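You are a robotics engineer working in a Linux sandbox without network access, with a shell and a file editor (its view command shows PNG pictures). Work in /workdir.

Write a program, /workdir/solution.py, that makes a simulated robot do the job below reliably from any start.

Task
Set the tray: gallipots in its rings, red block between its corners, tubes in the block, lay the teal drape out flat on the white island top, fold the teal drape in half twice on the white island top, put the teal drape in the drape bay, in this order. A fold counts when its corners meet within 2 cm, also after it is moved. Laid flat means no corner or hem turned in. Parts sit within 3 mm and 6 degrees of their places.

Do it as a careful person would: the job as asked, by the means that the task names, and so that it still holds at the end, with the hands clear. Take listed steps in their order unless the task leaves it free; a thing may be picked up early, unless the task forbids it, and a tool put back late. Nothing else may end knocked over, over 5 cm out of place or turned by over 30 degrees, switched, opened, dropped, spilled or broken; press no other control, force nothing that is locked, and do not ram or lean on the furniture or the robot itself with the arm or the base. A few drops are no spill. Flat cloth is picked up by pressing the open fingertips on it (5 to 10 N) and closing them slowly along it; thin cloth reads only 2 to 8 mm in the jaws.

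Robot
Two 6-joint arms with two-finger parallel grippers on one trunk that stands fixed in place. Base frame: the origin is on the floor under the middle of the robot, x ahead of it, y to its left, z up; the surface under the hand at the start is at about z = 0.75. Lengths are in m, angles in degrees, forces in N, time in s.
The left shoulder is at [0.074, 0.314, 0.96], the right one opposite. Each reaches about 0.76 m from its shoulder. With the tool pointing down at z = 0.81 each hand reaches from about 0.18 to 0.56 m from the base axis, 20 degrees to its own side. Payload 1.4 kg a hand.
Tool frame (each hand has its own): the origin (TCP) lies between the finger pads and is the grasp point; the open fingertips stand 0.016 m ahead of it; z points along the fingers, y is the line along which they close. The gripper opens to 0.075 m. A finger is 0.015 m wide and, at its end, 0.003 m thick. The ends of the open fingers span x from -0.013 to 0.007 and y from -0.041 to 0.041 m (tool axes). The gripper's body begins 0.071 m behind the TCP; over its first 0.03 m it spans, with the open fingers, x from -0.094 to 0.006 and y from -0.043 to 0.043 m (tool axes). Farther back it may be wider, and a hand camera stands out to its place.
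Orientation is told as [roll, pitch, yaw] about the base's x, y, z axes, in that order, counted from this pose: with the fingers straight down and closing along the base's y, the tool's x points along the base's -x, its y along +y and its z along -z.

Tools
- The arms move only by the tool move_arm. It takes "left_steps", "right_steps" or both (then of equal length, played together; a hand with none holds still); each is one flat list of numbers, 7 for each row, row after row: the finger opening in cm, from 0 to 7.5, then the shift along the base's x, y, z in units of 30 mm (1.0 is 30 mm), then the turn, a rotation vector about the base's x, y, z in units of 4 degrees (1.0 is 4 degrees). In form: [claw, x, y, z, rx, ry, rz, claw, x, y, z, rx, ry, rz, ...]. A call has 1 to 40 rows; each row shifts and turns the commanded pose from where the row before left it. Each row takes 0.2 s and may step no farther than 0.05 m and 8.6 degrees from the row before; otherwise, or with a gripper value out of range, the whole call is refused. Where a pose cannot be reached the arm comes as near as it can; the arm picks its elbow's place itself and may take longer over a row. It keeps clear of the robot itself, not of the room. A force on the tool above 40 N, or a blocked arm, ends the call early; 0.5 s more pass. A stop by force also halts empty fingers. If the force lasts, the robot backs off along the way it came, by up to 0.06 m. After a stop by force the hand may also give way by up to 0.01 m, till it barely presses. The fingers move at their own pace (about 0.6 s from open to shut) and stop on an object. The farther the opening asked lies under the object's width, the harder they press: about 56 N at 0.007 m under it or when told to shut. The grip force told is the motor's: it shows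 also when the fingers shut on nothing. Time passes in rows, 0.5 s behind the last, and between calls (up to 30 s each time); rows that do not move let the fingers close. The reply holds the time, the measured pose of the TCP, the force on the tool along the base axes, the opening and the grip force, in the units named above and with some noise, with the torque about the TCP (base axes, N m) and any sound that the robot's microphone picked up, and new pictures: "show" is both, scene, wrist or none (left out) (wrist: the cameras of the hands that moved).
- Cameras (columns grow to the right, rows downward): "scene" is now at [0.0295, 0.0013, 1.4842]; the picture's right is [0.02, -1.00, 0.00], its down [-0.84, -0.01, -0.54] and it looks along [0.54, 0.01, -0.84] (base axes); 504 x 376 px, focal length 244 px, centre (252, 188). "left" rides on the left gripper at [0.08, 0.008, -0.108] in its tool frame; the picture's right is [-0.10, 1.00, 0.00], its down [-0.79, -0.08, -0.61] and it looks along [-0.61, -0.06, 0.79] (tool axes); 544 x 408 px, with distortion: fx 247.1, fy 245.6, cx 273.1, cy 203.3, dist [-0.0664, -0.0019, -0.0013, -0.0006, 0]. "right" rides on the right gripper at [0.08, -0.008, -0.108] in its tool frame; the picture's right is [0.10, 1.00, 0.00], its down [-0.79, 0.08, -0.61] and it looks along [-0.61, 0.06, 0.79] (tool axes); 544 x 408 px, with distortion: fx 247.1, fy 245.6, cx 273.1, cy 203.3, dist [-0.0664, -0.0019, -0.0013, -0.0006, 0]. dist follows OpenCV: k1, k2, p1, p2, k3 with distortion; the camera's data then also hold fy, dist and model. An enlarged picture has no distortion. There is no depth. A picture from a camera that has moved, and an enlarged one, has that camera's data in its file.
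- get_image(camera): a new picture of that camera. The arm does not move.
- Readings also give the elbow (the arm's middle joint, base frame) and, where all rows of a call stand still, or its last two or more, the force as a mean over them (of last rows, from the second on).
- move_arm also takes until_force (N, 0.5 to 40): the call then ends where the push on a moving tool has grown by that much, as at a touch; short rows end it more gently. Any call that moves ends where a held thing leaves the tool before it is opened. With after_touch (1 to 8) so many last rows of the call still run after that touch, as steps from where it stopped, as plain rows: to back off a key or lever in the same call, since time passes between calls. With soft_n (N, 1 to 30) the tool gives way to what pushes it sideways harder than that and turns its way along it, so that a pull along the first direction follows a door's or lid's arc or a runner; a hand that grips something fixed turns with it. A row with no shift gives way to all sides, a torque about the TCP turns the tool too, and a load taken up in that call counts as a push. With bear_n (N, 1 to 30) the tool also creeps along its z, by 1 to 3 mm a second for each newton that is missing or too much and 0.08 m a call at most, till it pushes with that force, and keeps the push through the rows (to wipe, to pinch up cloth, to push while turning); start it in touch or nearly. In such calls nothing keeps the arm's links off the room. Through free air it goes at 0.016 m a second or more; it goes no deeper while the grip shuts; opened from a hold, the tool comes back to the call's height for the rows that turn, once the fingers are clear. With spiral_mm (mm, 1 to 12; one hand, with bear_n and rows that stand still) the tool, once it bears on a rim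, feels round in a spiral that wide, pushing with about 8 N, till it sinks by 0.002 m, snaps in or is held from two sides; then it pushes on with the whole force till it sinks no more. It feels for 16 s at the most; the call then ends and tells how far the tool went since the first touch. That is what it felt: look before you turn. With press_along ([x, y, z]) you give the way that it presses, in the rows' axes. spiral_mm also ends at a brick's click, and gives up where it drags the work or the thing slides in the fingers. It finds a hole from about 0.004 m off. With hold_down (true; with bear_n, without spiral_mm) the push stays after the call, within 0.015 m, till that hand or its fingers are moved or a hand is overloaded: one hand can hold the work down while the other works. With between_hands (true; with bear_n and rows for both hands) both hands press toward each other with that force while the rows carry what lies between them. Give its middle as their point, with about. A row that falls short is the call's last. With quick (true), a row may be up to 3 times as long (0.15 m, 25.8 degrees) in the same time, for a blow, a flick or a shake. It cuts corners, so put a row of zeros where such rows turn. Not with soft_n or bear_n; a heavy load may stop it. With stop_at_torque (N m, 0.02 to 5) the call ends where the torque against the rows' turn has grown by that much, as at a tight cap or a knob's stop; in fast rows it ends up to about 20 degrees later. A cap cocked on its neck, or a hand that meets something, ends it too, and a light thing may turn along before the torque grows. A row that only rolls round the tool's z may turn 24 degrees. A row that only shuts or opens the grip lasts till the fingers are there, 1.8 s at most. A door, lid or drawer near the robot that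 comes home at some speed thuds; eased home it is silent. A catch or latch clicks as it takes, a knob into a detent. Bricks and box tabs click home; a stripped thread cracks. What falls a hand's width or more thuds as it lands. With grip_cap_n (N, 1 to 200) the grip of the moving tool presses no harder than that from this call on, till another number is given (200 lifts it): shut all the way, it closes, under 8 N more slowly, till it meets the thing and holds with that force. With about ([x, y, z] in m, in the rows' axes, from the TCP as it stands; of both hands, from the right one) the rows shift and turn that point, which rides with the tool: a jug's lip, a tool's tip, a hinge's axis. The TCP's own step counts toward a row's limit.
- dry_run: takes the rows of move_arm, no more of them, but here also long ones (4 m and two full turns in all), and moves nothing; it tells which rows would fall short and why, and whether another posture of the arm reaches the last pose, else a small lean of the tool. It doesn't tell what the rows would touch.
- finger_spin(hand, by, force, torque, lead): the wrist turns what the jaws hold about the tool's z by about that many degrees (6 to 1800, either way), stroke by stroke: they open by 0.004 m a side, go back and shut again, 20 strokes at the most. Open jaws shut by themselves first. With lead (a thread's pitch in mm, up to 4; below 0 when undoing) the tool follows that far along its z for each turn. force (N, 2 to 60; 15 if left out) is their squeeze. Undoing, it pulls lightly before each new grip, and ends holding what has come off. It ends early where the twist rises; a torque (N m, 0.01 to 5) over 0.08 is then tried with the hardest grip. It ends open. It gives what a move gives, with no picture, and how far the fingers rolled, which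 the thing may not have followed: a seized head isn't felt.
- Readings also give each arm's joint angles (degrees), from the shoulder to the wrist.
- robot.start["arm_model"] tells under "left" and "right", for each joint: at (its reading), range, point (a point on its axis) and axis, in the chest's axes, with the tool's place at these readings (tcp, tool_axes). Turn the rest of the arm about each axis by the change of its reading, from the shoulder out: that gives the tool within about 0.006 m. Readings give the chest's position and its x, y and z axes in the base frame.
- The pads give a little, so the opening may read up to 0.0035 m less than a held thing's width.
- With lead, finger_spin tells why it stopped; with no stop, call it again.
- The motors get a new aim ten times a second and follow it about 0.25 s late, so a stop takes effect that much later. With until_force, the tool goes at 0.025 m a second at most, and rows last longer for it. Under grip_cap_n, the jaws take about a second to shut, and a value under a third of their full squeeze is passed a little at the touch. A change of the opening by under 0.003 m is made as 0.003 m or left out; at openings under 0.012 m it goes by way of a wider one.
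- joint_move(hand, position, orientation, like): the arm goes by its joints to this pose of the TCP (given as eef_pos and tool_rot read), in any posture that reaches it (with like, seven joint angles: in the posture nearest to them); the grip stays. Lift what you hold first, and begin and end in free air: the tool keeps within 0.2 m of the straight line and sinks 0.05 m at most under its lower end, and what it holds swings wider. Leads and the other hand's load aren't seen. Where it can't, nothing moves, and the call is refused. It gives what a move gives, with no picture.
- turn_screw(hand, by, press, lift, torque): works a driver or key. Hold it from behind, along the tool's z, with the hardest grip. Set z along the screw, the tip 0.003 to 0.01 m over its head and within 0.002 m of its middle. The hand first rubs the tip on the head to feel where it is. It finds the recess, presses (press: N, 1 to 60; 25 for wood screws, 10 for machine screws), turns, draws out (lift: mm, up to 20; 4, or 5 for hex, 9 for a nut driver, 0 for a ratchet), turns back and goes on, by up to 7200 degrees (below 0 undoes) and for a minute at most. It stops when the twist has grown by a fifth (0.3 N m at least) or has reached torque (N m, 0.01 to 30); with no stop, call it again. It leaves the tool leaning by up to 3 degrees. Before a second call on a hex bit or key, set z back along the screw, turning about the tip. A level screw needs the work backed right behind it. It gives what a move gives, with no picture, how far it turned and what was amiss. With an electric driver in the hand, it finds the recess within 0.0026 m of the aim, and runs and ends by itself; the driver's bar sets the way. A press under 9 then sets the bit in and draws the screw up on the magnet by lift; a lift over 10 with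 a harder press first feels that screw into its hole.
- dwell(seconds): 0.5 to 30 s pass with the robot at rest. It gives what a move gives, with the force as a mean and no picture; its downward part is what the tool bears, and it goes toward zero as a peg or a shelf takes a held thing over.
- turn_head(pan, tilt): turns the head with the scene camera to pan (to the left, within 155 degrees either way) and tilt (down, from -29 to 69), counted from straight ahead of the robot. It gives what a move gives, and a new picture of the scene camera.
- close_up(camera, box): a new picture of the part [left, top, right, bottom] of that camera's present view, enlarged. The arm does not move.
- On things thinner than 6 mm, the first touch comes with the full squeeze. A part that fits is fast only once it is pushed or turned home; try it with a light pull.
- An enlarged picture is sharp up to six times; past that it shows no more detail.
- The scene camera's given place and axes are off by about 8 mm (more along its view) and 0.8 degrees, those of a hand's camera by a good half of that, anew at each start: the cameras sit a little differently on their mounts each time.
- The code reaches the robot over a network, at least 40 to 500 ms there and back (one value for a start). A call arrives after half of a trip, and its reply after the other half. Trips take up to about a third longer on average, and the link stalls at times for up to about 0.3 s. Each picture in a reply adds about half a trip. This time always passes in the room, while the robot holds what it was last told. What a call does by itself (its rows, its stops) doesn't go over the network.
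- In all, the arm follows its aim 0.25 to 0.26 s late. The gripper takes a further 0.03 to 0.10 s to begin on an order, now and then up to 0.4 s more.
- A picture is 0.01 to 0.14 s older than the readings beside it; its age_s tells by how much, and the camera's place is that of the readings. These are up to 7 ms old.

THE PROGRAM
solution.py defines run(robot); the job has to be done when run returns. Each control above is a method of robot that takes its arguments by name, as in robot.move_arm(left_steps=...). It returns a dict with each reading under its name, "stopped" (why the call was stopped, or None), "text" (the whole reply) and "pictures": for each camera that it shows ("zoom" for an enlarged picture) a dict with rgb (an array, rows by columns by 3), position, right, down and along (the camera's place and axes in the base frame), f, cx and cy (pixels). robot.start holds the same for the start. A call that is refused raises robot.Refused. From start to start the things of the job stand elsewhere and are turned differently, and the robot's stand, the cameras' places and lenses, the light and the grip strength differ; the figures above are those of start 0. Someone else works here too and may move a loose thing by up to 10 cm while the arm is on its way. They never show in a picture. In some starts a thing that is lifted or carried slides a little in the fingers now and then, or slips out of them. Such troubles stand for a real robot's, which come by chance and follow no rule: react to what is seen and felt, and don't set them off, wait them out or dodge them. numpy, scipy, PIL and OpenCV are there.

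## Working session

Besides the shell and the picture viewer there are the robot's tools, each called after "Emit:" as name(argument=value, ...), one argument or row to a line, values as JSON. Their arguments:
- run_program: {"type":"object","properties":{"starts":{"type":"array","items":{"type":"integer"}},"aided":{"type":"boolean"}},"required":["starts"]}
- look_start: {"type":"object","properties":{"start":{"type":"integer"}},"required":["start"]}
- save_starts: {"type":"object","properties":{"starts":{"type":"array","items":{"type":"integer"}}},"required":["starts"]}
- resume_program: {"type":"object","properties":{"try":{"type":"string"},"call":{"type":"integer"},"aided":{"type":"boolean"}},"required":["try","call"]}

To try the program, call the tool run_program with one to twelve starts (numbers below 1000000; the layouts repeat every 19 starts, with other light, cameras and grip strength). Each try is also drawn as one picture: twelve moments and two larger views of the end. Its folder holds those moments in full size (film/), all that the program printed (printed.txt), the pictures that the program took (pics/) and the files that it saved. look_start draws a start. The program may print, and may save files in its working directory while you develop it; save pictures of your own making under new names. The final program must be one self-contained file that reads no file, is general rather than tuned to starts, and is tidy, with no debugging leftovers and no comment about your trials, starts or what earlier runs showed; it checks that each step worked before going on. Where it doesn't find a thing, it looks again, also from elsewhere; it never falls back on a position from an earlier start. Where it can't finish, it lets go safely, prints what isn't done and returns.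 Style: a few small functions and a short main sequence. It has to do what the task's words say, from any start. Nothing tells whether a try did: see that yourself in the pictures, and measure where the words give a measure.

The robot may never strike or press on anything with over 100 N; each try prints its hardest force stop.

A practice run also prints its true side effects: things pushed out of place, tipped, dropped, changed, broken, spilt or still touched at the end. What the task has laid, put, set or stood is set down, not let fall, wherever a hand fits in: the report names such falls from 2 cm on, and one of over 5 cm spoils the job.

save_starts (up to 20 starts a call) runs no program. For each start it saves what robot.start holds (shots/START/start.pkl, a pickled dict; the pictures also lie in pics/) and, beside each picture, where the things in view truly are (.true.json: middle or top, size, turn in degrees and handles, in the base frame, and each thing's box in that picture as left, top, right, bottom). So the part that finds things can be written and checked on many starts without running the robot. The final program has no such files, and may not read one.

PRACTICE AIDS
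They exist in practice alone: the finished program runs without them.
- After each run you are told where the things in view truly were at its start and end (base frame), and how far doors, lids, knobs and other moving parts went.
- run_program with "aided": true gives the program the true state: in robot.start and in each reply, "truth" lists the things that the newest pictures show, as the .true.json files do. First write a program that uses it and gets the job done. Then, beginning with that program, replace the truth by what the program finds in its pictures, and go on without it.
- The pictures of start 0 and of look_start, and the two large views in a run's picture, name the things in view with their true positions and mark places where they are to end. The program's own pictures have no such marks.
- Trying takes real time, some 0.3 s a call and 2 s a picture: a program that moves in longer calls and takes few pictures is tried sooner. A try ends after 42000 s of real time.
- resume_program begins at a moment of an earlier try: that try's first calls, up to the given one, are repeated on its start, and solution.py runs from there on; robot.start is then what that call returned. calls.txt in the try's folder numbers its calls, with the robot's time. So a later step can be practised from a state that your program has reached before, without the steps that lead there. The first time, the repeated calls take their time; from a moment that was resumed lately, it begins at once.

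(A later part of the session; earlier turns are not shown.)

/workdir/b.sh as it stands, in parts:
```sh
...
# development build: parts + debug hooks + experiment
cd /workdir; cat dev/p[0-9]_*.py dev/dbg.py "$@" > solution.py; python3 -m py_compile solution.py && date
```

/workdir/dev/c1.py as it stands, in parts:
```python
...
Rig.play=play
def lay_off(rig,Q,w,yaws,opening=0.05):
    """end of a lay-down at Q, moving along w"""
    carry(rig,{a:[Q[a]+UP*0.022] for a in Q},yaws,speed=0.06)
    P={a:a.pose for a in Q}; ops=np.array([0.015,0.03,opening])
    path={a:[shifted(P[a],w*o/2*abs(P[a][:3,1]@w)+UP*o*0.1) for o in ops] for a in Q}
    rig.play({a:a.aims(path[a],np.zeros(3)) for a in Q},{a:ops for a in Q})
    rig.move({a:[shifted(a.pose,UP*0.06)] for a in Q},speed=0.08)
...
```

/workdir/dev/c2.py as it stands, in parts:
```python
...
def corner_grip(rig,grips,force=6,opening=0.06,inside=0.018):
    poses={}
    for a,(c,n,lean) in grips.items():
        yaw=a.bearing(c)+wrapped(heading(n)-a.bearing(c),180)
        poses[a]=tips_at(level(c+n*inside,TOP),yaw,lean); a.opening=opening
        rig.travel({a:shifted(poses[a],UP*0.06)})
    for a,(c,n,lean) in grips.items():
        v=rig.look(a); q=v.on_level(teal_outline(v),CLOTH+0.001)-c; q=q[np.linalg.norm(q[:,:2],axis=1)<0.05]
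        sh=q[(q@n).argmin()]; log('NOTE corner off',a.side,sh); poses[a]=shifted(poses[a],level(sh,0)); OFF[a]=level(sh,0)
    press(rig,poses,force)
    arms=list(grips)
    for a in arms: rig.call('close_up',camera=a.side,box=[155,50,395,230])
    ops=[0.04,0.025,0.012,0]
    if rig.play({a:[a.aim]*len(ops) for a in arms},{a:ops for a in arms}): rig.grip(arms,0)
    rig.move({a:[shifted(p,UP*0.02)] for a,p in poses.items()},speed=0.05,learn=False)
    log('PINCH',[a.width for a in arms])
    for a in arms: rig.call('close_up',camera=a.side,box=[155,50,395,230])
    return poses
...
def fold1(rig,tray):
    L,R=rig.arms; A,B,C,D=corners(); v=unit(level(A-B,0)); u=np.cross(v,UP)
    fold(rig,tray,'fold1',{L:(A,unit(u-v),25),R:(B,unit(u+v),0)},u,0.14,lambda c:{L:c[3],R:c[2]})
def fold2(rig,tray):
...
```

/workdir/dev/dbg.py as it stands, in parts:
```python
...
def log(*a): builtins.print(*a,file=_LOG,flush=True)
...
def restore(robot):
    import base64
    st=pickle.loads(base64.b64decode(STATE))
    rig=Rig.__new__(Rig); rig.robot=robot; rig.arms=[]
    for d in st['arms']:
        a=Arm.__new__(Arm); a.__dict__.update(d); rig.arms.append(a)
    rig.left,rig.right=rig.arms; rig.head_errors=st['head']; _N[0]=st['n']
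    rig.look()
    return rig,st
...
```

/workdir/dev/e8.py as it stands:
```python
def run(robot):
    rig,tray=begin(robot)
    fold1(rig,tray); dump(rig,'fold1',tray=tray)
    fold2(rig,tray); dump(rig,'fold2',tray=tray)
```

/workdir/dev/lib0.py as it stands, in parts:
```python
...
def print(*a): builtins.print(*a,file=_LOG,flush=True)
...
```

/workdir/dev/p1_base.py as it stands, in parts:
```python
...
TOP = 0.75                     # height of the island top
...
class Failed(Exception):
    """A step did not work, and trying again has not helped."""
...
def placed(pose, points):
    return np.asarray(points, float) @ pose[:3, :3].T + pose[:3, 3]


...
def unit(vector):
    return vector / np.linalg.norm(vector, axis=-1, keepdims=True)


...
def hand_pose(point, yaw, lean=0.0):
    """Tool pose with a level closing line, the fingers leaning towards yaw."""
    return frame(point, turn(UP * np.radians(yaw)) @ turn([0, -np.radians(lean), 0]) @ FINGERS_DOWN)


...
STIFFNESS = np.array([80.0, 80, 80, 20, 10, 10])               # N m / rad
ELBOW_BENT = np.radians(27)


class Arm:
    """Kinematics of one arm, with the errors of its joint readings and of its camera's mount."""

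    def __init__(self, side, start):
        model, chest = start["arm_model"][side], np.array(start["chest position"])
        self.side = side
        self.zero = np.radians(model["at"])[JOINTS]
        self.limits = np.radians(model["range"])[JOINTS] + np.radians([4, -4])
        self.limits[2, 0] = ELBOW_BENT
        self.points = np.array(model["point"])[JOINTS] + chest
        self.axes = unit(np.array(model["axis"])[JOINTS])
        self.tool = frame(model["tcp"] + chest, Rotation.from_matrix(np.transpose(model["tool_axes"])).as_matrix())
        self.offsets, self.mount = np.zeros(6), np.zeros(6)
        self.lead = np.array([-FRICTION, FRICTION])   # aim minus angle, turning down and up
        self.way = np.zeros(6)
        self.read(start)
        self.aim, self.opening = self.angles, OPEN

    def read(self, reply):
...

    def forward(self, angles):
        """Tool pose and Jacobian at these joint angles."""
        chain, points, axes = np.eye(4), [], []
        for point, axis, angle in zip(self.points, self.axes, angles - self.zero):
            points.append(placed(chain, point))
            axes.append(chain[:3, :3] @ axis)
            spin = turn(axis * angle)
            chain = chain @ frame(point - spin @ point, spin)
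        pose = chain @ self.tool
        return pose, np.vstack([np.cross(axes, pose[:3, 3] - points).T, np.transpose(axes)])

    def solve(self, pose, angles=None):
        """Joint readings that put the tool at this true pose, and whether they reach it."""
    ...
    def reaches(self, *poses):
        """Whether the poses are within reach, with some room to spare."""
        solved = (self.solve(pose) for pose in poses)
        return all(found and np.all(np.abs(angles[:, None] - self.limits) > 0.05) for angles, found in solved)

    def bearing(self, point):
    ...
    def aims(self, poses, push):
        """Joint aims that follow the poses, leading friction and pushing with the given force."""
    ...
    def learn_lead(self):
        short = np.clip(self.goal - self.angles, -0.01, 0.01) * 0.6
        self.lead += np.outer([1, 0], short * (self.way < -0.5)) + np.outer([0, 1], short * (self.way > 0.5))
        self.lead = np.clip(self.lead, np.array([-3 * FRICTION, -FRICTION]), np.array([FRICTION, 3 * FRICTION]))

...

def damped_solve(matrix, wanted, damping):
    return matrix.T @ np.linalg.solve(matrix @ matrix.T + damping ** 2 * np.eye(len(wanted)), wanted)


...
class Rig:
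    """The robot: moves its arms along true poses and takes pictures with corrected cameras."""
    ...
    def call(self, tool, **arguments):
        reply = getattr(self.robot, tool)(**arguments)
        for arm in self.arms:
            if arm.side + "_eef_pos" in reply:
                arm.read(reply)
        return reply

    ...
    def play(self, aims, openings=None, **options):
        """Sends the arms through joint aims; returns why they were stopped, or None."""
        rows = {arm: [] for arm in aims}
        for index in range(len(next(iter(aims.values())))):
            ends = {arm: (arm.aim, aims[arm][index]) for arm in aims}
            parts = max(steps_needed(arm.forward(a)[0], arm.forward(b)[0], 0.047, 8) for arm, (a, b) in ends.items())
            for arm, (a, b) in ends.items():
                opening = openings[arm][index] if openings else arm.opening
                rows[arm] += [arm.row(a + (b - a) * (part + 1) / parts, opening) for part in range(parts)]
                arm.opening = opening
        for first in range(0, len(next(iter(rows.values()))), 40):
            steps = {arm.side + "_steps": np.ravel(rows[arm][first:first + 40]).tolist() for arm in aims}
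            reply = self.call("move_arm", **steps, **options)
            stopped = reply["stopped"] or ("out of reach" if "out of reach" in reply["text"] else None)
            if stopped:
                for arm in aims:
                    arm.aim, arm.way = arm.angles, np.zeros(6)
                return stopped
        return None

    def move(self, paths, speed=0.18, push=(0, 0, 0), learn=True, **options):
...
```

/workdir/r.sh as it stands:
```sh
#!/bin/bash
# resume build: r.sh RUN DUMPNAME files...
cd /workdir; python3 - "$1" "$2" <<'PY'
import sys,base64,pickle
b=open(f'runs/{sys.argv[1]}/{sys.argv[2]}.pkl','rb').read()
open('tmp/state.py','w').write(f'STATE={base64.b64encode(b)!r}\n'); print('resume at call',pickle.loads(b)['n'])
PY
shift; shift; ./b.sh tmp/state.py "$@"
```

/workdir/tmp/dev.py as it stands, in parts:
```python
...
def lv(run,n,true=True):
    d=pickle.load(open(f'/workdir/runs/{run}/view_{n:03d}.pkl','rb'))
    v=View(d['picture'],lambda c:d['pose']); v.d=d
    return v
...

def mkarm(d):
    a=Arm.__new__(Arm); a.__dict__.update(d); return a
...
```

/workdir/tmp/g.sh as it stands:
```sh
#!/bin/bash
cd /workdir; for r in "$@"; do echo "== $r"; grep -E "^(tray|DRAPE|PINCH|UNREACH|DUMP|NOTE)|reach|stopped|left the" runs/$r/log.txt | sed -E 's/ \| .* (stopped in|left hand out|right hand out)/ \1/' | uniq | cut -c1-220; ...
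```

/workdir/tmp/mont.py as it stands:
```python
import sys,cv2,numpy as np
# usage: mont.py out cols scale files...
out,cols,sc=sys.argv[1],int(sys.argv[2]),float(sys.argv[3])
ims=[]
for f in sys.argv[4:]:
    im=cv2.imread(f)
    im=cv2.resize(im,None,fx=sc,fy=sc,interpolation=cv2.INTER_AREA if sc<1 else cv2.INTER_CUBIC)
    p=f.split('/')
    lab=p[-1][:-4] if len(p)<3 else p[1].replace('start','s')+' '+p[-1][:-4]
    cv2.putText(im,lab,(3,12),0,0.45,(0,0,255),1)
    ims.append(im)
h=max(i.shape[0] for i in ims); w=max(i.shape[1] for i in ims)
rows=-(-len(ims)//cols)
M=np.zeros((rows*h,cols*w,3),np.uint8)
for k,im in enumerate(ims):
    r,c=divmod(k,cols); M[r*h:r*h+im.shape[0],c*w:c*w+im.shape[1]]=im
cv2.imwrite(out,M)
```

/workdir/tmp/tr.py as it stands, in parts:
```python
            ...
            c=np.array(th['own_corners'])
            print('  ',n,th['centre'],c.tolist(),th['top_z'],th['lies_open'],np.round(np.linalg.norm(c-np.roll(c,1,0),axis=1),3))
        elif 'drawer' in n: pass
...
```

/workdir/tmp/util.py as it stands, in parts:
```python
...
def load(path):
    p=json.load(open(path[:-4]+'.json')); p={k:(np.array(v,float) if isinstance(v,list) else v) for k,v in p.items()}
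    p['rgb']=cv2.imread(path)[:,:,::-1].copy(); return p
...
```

Emit:
run_program(
  starts=[14],
  aided=true,
)

```text
start 14: the program ran to its end; ended at 69 s after 207 calls; force stops 0; side effects: none; picture: runs/025_start14/film.png
truly, at the start (base frame, m): steel gallipot middle [0.297, 0.261, 0.765], turned -72.0 degrees; steel gallipot middle [0.381, 0.255, 0.765], turned 105.0 degrees; red tube block middle [0.491, 0.275, 0.764], turned -83.0 degrees; flushing tube middle [0.564, 0.294, 0.794], turned -93.0 degrees; flushing tube middle [0.608, 0.292, 0.794], turned -93.0 degrees; teal drape middle [0.379, -0.332, 0.756], its own corners [[0.26, -0.202, 0.751], [0.279, -0.554, 0.751], [0.473, -0.445, 0.751], [0.458, -0.109, 0.751]], 47% lying open; white island top top [0.475, -0.265, 0.75], turned -90.0 degrees; drape bay top [0.486, 0.08, 0.754], turned -90.0 degrees; transfer tray middle [0.428, 0.08, 0.76], turned -90.0 degrees; island labels drawer middle [0.36, 0.015, 0.617], slid to 0.0 (shut 0.0, open 0.361); white tube stand middle [0.586, 0.293, 0.763], turned -93.0 degrees
truly, at the end (base frame, m): steel gallipot middle [0.297, 0.261, 0.765], turned -72.0 degrees; steel gallipot middle [0.381, 0.255, 0.765], turned 105.0 degrees; red tube block middle [0.491, 0.275, 0.764], turned -83.0 degrees; flushing tube middle [0.564, 0.294, 0.794], turned -93.0 degrees; flushing tube middle [0.608, 0.292, 0.794], turned -93.0 degrees; teal drape middle [0.379, -0.332, 0.756], its own corners [[0.26, -0.202, 0.751], [0.279, -0.554, 0.751], [0.473, -0.445, 0.751], [0.458, -0.109, 0.751]], 47% lying open; white island top top [0.475, -0.265, 0.75], turned -90.0 degrees; drape bay top [0.486, 0.08, 0.754], turned -90.0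 degrees; transfer tray middle [0.428, 0.08, 0.76], turned -90.0 degrees; island labels drawer middle [0.36, 0.015, 0.617], slid to 0.0 (shut 0.0, open 0.361); white tube stand middle [0.586, 0.293, 0.763], turned -93.0 degrees
truly, parts that move: island labels drawer slides from 0 (shut) to 361 (open) mm: 0 at the start, 0 to 0 on the way, 0 at the end
```

```bash
cd /workdir && cut -c1-600 runs/025_start14/log.txt | head -8
```

```text
right hand would fall short: row 23, 24, 25, 26, 27, 28 (row 23: the arm would meet the robot's body; short by 0.011 m and 0.0 degrees; no clear posture reaches the last pose from here)
right hand would fall short: row 19, 20, 21, 22, 23, 24, 25, 26, 27, 28 (row 19: the arm would meet the robot's body; short by 0.01 m and 0.0 degrees; no clear posture reaches the last pose from here)
right hand would fall short: row 9, 10, 11, 12, 13, 14, 15, 16, 17, 18, 19, 20, 21, 22, 23, 24, 25, 26, 27, 28 (row 9: the arm would meet the robot's body; short by 0.009 m and 0.0 degrees; no clear posture reaches the last pose from here)
left hand would fall short: row 19, 20, 21, 22, 23, 24, 25, 26, 27, 28 (row 19: the arm would meet the robot's body; short by 0.004 m and 0.0 degrees; no clear posture reaches the last pose from here)
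every row is in reach
```

```bash
cd /workdir && python3 - <<'E'
exec(open('tmp/dev.py').read())
import re,collections
out=pickle.load(open('runs/025_start14/dry.pkl','rb'))
T=collections.defaultdict(dict)
for side,y,z,yaw,lean,path,text in out:
    m=re.search(r'\(row (\d+): (.*?); short by ([\d.]+)',text)
    if not m: r='  ok'
    elif 'body' in m[2] and int(m[1])>4: r='%4d'%round(1000*(path[int(m[1])-1][0,3]+float(m[3])))
    else: r='   ?'
    T[side,y,z][yaw,lean]=r
for side in ('right','left'):
    s=-1 if side=='right' else 1
    cols=((0,0),(0,25),(45*-s,0),(45*-s,25),(90*-s,0),(90*-s,25),(90*s,0)); print(side,cols)
    for k in T:
        if k[0]==side: print('%5.2f %4.2f'%k[1:],' '.join(T[k].get(c,'   -') for c in cols))
E
```

```text
right ((0, 0), (0, 25), (45, 0), (45, 25), (90, 0), (90, 25), (-90, 0))
 0.10 0.77  171  308  214  267  229  229    -
 0.10 0.85  171  175  200  204  209  210    -
 0.10 0.97    -   ok    -   ok    -   ok    -
 0.00 0.77  171  310  214  267  229  229    -
 0.00 0.85  169  175  200  204  210  210    -
 0.00 0.97   ok  130   ok   ok   ok   ok    -
-0.10 0.77  169  309  214  267  229  229    -
-0.10 0.85  169  175  200  204  210  210    -
-0.10 0.97   ok   ok   ok   ok   ok   ok    -
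-0.20 0.77  184  309  214  267  229  229  229
-0.20 0.85  169  175  200  220  210  210  210
-0.20 0.97   ok   ok   ok  165   ok   ok    ?
-0.30 0.77  206  309  214  267  229  229  227
-0.30 0.85  227  259  200  204  210  210  210
-0.30 0.97  134  200  160  154  170    ?  171
-0.40 0.77  171  309  213  231  229    -  229
-0.40 0.85  171  175  200  204  210    -  210
-0.40 0.97   ok   ok   ok    ?    ?    -   ok
-0.45 0.77  171  205  214  231    ?    -  120
-0.45 0.85  171  175  200  204    ?    -  121
-0.45 0.97   ok   ok   ok    ?    ?    -   ok
left ((0, 0), (0, 25), (-45, 0), (-45, 25), (-90, 0), (-90, 25), (90, 0))
 0.30 0.77  207  309  214  267  229  229  227
 0.30 0.85  227  259  200  204  210  210  210
 0.30 0.97  134  204  160  154  170    ?  171
 0.10 0.77  171  309  213  267  229  229    -
 0.10 0.85  171  175  200  204  210  210    -
 0.10 0.97   ok   ok   ok   ok   ok   ok    -
 0.00 0.77  172  309    ?  266    ?  229    -
 0.00 0.85    ?    ?    ?  204    ?  210    -
 0.00 0.97    ?  130    ?   ok    ?   ok    -
-0.10 0.77    ?    ?    ?    ?    ?    ?    -
-0.10 0.85    ?    ?    ?    ?    ?    ?    -
-0.10 0.97    -    ?    -    ?    -    ?    -
-0.20 0.77    -    ?    -    ?    -    ?    -
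-0.20 0.85    -    ?    -    ?    -    ?    -
```

```bash
cd /workdir
python3 - <<'E'
s=open('dev/p1_base.py').read()
s=s.replace('''ELBOW_BENT = np.radians(27)
''','''ELBOW_BENT = np.radians(27)
STAND = np.array([0.175, 0.44, 0.86])                          # the arms keep out of this box round the robot
HAND_BALLS = np.array([[0.08, 0, -0.108, 0.026], [0.03, 0, -0.14, 0.015],          # camera and its rod
                       [-0.044, 0.018, -0.112, 0.046], [-0.044, -0.018, -0.112, 0.046],
                       [-0.01, 0.042, -0.09, 0.018], [-0.01, -0.042, -0.09, 0.018], [-0.03, 0, -0.06, 0.035]])
LINK_RADII = (0.06, 0.045, 0.04, 0.04)
''')
s=s.replace('''    def forward(self, angles):
        """Tool pose and Jacobian at these joint angles."""
        chain, points, axes = np.eye(4), [], []
''','''    def chain(self, angles):
        """The joints' points and axes, and the tool's pose, at these joint angles."""
        chain, points, axes = np.eye(4), [], []
''')
s=s.replace('''        pose = chain @ self.tool
        return pose, np.vstack([np.cross(axes, pose[:3, 3] - points).T, np.transpose(axes)])
''','''        return np.array(points), np.array(axes), chain @ self.tool

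    def forward(self, angles):
        """Tool pose and Jacobian at these joint angles."""
        points, axes, pose = self.chain(angles)
        return pose, np.vstack([np.cross(axes, pose[:3, 3] - points).T, axes.T])

    def hull(self, angles):
        """Balls, as x, y, z and radius, that cover the hand and then the arm."""
        points, _, pose = self.chain(angles)
        links = [np.c_[np.linspace(a, b, 7), np.full(7, radius)]
                 for a, b, radius in zip(points[1:], points[2:], LINK_RADII)]
        return np.vstack([np.c_[placed(pose, HAND_BALLS[:, :3]), HAND_BALLS[:, 3]], *links])
''')
s=s.replace('''        """Whether the poses are within reach, with some room to spare."""
        solved = (self.solve(pose) for pose in poses)
        return all(found and np.all(np.abs(angles[:, None] - self.limits) > 0.05) for angles, found in solved)
''','''        """Whether the poses are within reach, with some room to spare, and clear of what is around."""
        solved = (self.solve(pose) for pose in poses)
        return all(found and np.all(np.abs(angles[:, None] - self.limits) > 0.05) and self.room(angles) > 0
                   for angles, found in solved)

    def room(self, angles):
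        """The hand's distance from the robot's stand, from the tray's rim and from what stands up."""
        told, true = self.hull(angles)[:len(HAND_BALLS)], self.hull(angles + self.offsets)
        stand = (np.abs(told[:, :3]) - told[:, 3:] - STAND).max(1).min()
        return min(stand, (true[:, 2] - true[:, 3]).min() - TOP - 0.025, ball_gap(true, self.obstacles))
''')
s=s.replace('''        self.way = np.zeros(6)
        self.read(start)''','''        self.way = np.zeros(6)
        self.obstacles = np.zeros((0, 4))
        self.read(start)''')
s=s.replace('''def damped_solve(''','''def ball_gap(some, others):
    gaps = np.linalg.norm(some[:, None, :3] - others[:, :3], axis=2) - some[:, 3:] - others[:, 3]
    return gaps.min(initial=1.0)


def damped_solve(''')
s=s.replace('''        short = np.clip(self.goal - self.angles, -0.01, 0.01) * 0.6
''','''        self.aim = self.angles + np.clip(self.aim - self.angles, -0.035, 0.035)
        short = np.clip(self.goal - self.angles, -0.01, 0.01) * 0.6
''')
s=s.replace('''        rows = {arm: [] for arm in aims}
        for index''','''        if self.clearance(aims) < 0:
            raise Failed("the arms would get in each other's way")
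        rows = {arm: [] for arm in aims}
        for index''')
s=s.replace('''            stopped = reply["stopped"] or ("out of reach" if "out of reach" in reply["text"] else None)
            if stopped:
                for arm in aims:
                    arm.aim, arm.way = arm.angles, np.zeros(6)
                return stopped
        return None
''','''            halted = [arm for arm in aims if reply["stopped"] or f"{arm.side} hand out of reach" in reply["text"]]
            for arm in halted:
                arm.aim, arm.way = arm.angles, np.zeros(6)
            if halted:
                return reply["stopped"] or "out of reach"
        return None

    def clearance(self, aims):
        """How near the arms come to each other on their way through these joint aims."""
        count = len(next(iter(aims.values())))
        hulls = [[arm.hull(angles + arm.offsets) for angles in aims.get(arm, [arm.angles] * count)] for arm in self.arms]
        return min(map(ball_gap, *hulls))
''')
open('dev/p1_base.py','w').write(s)
s=open('dev/dbg.py').read()
s=s.replace("a=Arm.__new__(Arm); a.__dict__.update(d); rig.arms.append(a)","a=Arm.__new__(Arm); a.obstacles=np.zeros((0,4)); a.__dict__.update(d); rig.arms.append(a)")
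s+='''
_clear=Rig.clearance
def clearance(self,aims):
    c=_clear(self,aims)
    if c<0.03: log('NOTE clearance',round(c,3))
    return c
Rig.clearance=clearance
'''
open('dev/dbg.py','w').write(s)
s=open('dev/c1.py').read()
s=s[s.index('def lay_off'):]
open('dev/c1.py','w').write(s)
s=open('dev/c2.py').read()
s=s.replace("L:(A,unit(u-v),25)","L:(A,unit(u-v),0)").replace("    for a in arms: rig.call('close_up',camera=a.side,box=[155,50,395,230])\n    return poses","    for a in arms: rig.call('close_up',camera=a.side,box=[155,50,395,230])\n    if min(a.width for a in arms)<0.0005: raise Failed('empty')\n    return poses")
open('dev/c2.py','w').write(s)
E
sed -i 's/^def mkarm(d):/def mkarm(d):\n    d=dict(obstacles=np.zeros((0,4)))|d/' tmp/dev.py
python3 - <<'E'
exec(open('tmp/dev.py').read())
v=lv('018_start14',64); a,b=[mkarm(d) for d in v.d['state']]
print('collision',ball_gap(a.hull(a.angles+a.offsets),b.hull(b.angles+b.offsets)))
st=pickle.load(open('shots/0/start.pkl','rb'))
L,R=Arm('left',st),Arm('right',st)
for z in (0.77,0.85):
  print([ next((round(x,3) for x in np.arange(0.35,0.1,-0.003) if R.room(R.solve(hand_pose([x,-0.1,z],yaw,l))[0])<0),None) for yaw,l in ((0,0),(0,25),(45,0),(45,25),(90,0),(90,25))])
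E
```

```text
collision 0.007865772675908836
[np.float64(0.281), np.float64(0.317), np.float64(0.257), np.float64(0.284), np.float64(0.239), np.float64(0.239)]
[None, None, None, None, None, None]
```

```bash
cd /workdir && sed -i 's/STAND = np.array(\[0.175, 0.44, 0.86\])  /STAND = np.array([0.17, 0.44, 0.852])  /; s/if self.clearance(aims) < 0:/if self.clearance(aims) < 0.008:/' dev/p1_base.py && ./r.sh 012_start14 flat dev/c0.py dev/c1.py dev/c2.py dev/e8.py
```

```text
resume at call 47
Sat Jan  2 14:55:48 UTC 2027
```

Emit:
resume_program(
  try="012_start14",
  call=47,
  aided=true,
)

```text
start 14: the program crashed; ended at 188 s after 38 calls; force stops 0; side effects: et drape is still touched; picture: runs/026_start14/film.png
truly, at the start (base frame, m): steel gallipot middle [0.297, 0.261, 0.765], turned -72.0 degrees; steel gallipot middle [0.381, 0.255, 0.765], turned 105.0 degrees; red tube block middle [0.491, 0.275, 0.764], turned -83.0 degrees; flushing tube middle [0.564, 0.294, 0.794], turned -93.0 degrees; flushing tube middle [0.608, 0.292, 0.794], turned -93.0 degrees; teal drape middle [0.379, -0.332, 0.756], its own corners [[0.26, -0.202, 0.751], [0.279, -0.554, 0.751], [0.473, -0.445, 0.751], [0.458, -0.109, 0.751]], 47% lying open; white island top top [0.475, -0.265, 0.75], turned -90.0 degrees; drape bay top [0.486, 0.08, 0.754], turned -90.0 degrees; transfer tray middle [0.428, 0.08, 0.76], turned -90.0 degrees; island labels drawer middle [0.36, 0.015, 0.617], slid to 0.0 (shut 0.0, open 0.361); white tube stand middle [0.586, 0.293, 0.763], turned -93.0 degrees
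truly, at the end (base frame, m): red tube block middle [0.491, 0.275, 0.764], turned -83.0 degrees; flushing tube middle [0.564, 0.294, 0.794], turned -93.0 degrees; flushing tube middle [0.608, 0.292, 0.794], turned -93.0 degrees; teal drape middle [0.492, -0.241, 0.755], its own corners [[0.57, -0.096, 0.76], [0.542, -0.41, 0.757], [0.563, -0.417, 0.751], [0.561, -0.066, 0.752]], 42% lying open; white island top top [0.475, -0.265, 0.75], turned -90.0 degrees; drape bay top [0.486, 0.08, 0.754], turned -90.0 degrees; transfer tray middle [0.428, 0.08, 0.76], turned -90.0 degrees; island labels drawer middle [0.36, 0.015, 0.617], slid to 0.0 (shut 0.0, open 0.361); island fourth cable flap middle [0.808, -0.112, 0.742], turned to -0.0 degrees (shut 0.0, open 95.0); white tube stand middle [0.586, 0.293, 0.763], turned -93.0 degrees
truly, parts that move: island labels drawer slides from 0 (shut) to 361 (open) mm: 0 at the start, 0 to 0 on the way, 0 at the end; island denuding drawer slides from 0 (shut) to 361 (open) mm: 0 at the start, 0 to 0 on the way, 0 at the end; island tissue drawer slides from 0 (shut) to 361 (open) mm: 0 at the start, 0 to 0 on the way, 0 at the end; island blocks drawer slides from 0 (shut) to 361 (open) mm: 0 at the start, 0 to 0 on the way, 0 at the end; island fourth cable flap turns from 0 (shut) to 95 (open) degrees: -0 at the start, -0 to -0 on the way, -0 at the end; island third cable flap turns from 0 (shut) to 95 (open) degrees: -0 at the start, -0 to -0 on the way, -0 at the end
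Traceback (most recent call last):
  File "solution.py", line 1006, in run
    fold2(rig,tray); dump(rig,'fold2',tray=tray)
    ~~~~~^^^^^^^^^^
  File "solution.py", line 1002, in fold2
    fold(rig,tray,'fold2',{L:(ml-u*0.195,unit(u-v),30),R:(ml,unit(-u-v),15)},-v,0.21,lambda c:{L:(c[1]+c[2])/2-u*0.195,R:(c[1]+c[2])/2})
    ~~~~^^^^^^^^^^^^^^^^^^^^^^^^^^^^^^^^^^^^^^^^^^^^^^^^^^^^^^^^^^^^^^^^^^^^^^^^^^^^^^^^^^^^^^^^^^^^^^^^^^^^^^^^^^^^^^^^^^^^^^^^^^^^^^^^
  File "solution.py", line 982, in fold
    poses=corner_grip(rig,grips); P={a:tip_of(p) for a,p in poses.items()}; ax={a:p[:3,:3] for a,p in poses.items()}
  File "solution.py", line 961, in corner_grip
    rig.move({a:[shifted(p,UP*0.02)] for a,p in poses.items()},speed=0.05,learn=False)
    ~~~~~~~~^^^^^^^^^^^^^^^^^^^^^^^^^^^^^^^^^^^^^^^^^^^^^^^^^^^^^^^^^^^^^^^^^^^^^^^^^^
  File "solution.py", line 370, in move
    stopped = self.play({arm: arm.aims(poses[arm], np.array(push)) for arm in paths}, **options)
  File "solution.py", line 335, in play
    raise Failed("the arms would get in each other's way")
<run_path>.Failed: the arms would get in each other's way
```

```bash
cd /workdir; tmp/g.sh 026_start14 | sed "s/'top_z'//; s/'lies_open'//"; python3 tmp/mont.py tmp/m.png 5 0.7 $(ls runs/026_start14/pics/*zoom.png | tail -n +2)
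```

```text
== 026_start14
DRAPE [[232, -75, 751], [222, -424, 751], [627, -436, 751], [634, -81, 752]] {: 0.759, : 0.99}
NOTE corner off left [-0.0034  0.0012  0.002 ]
NOTE corner off right [-0.0058  0.0038  0.002 ]
PINCH [0.0029, 0.0022]
DRAPE [[229, -72, 890], [235, -410, 894], [559, -431, 751], [572, -76, 752]] {: 0.907, : 0.78}
DUMP fold1_end at call 64
DRAPE [[537, -86, 755], [541, -419, 770], [557, -432, 751], [575, -75, 752]] {: 0.797, : 0.44}
DRAPE [[551, -76, 753], [536, -423, 757], [557, -432, 751], [575, -75, 752]] {: 0.78, : 0.45}
DUMP fold1 at call 76
DRAPE [[551, -76, 753], [536, -423, 757], [557, -432, 751], [575, -75, 752]] {: 0.78, : 0.45}
NOTE clearance 0.023
NOTE corner off left [ 0.0483 -0.008   0.0005]
NOTE corner off right [0.0056 0.0061 0.0005]
NOTE clearance 0.01
NOTE clearance 0.011
NOTE clearance 0.022
NOTE clearance 0.006
```

View /workdir/tmp/m.png

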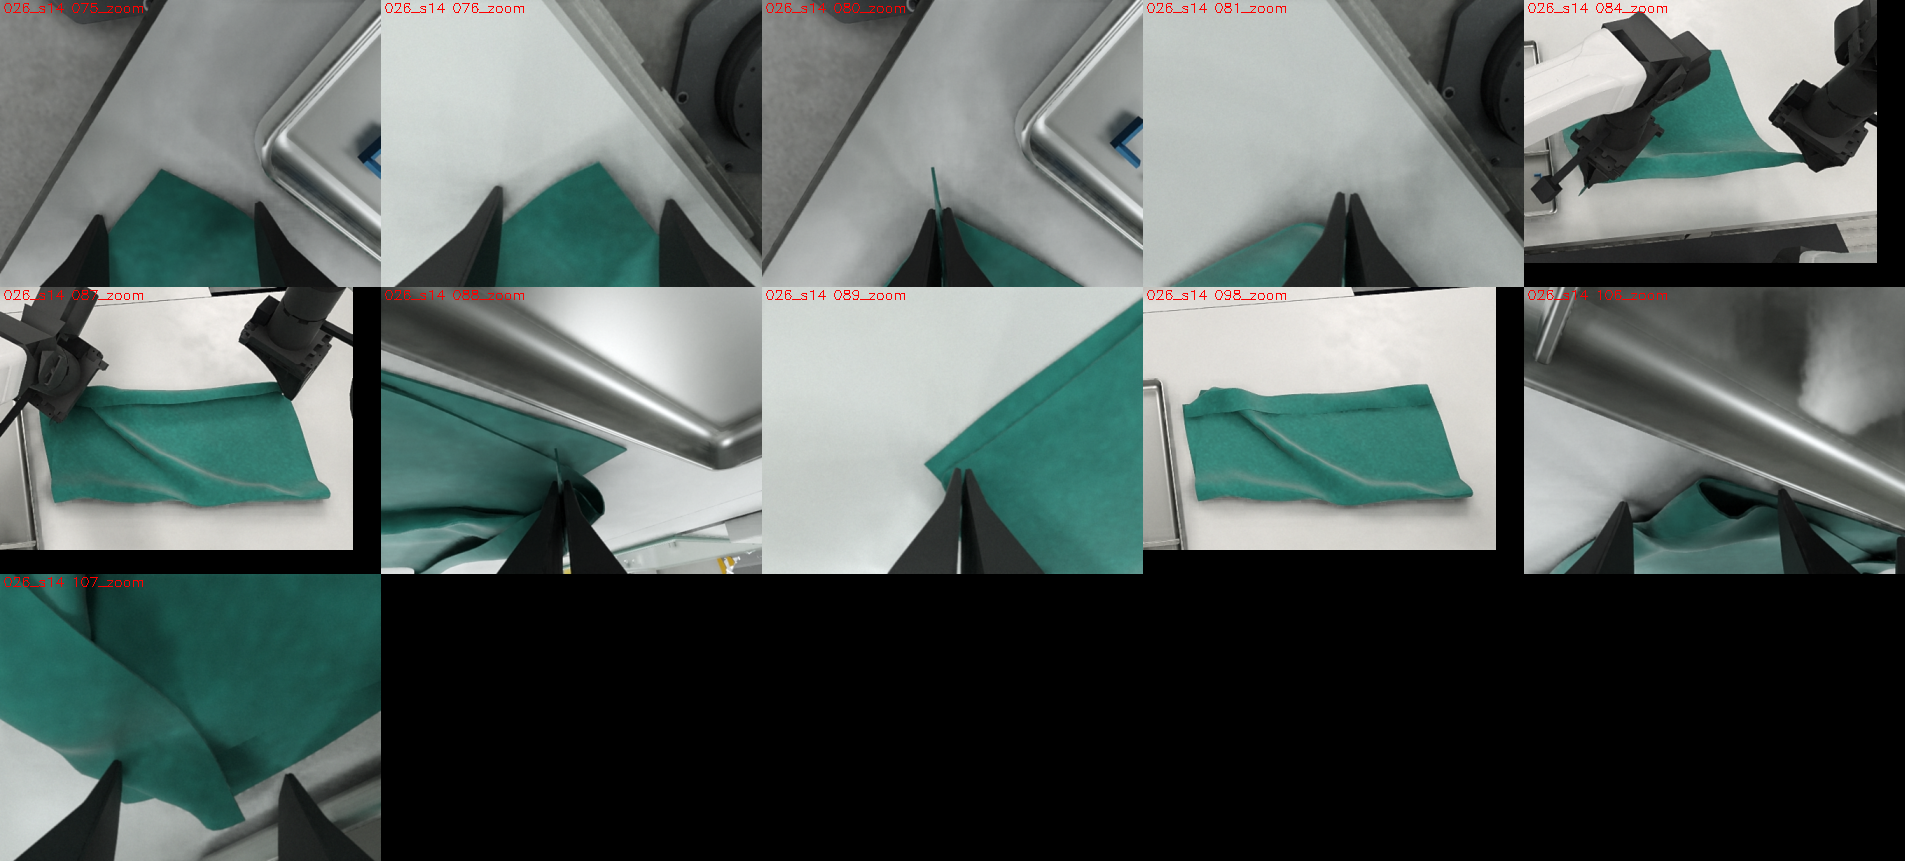

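```bash
cd /workdir; cat b.sh r.sh; wc -l dev/*.py
```

```text
#!/bin/bash
# development build: parts + debug hooks + experiment
cd /workdir; cat dev/p[0-9]_*.py dev/dbg.py "$@" > solution.py; python3 -m py_compile solution.py && date
#!/bin/bash
# resume build: r.sh RUN DUMPNAME files...
cd /workdir; python3 - "$1" "$2" <<'PY'
import sys,base64,pickle
b=open(f'runs/{sys.argv[1]}/{sys.argv[2]}.pkl','rb').read()
open('tmp/state.py','w').write(f'STATE={base64.b64encode(b)!r}\n'); print('resume at call',pickle.loads(b)['n'])
PY
shift; shift; ./b.sh tmp/state.py "$@"
  153 dev/c0.py
   59 dev/c1.py
   62 dev/c2.py
   66 dev/dbg.py
   29 dev/e1.py
   18 dev/e10.py
   46 dev/e11.py
   24 dev/e12.py
   27 dev/e2.py
   25 dev/e3.py
   23 dev/e4.py
   25 dev/e5.py
   17 dev/e6.py
   17 dev/e7.py
    4 dev/e8.py
   22 dev/e9.py
   72 dev/lib0.py
  400 dev/p1_base.py
  243 dev/p2_calib.py
   18 dev/p4_drape_sight.py
 1350 total
```

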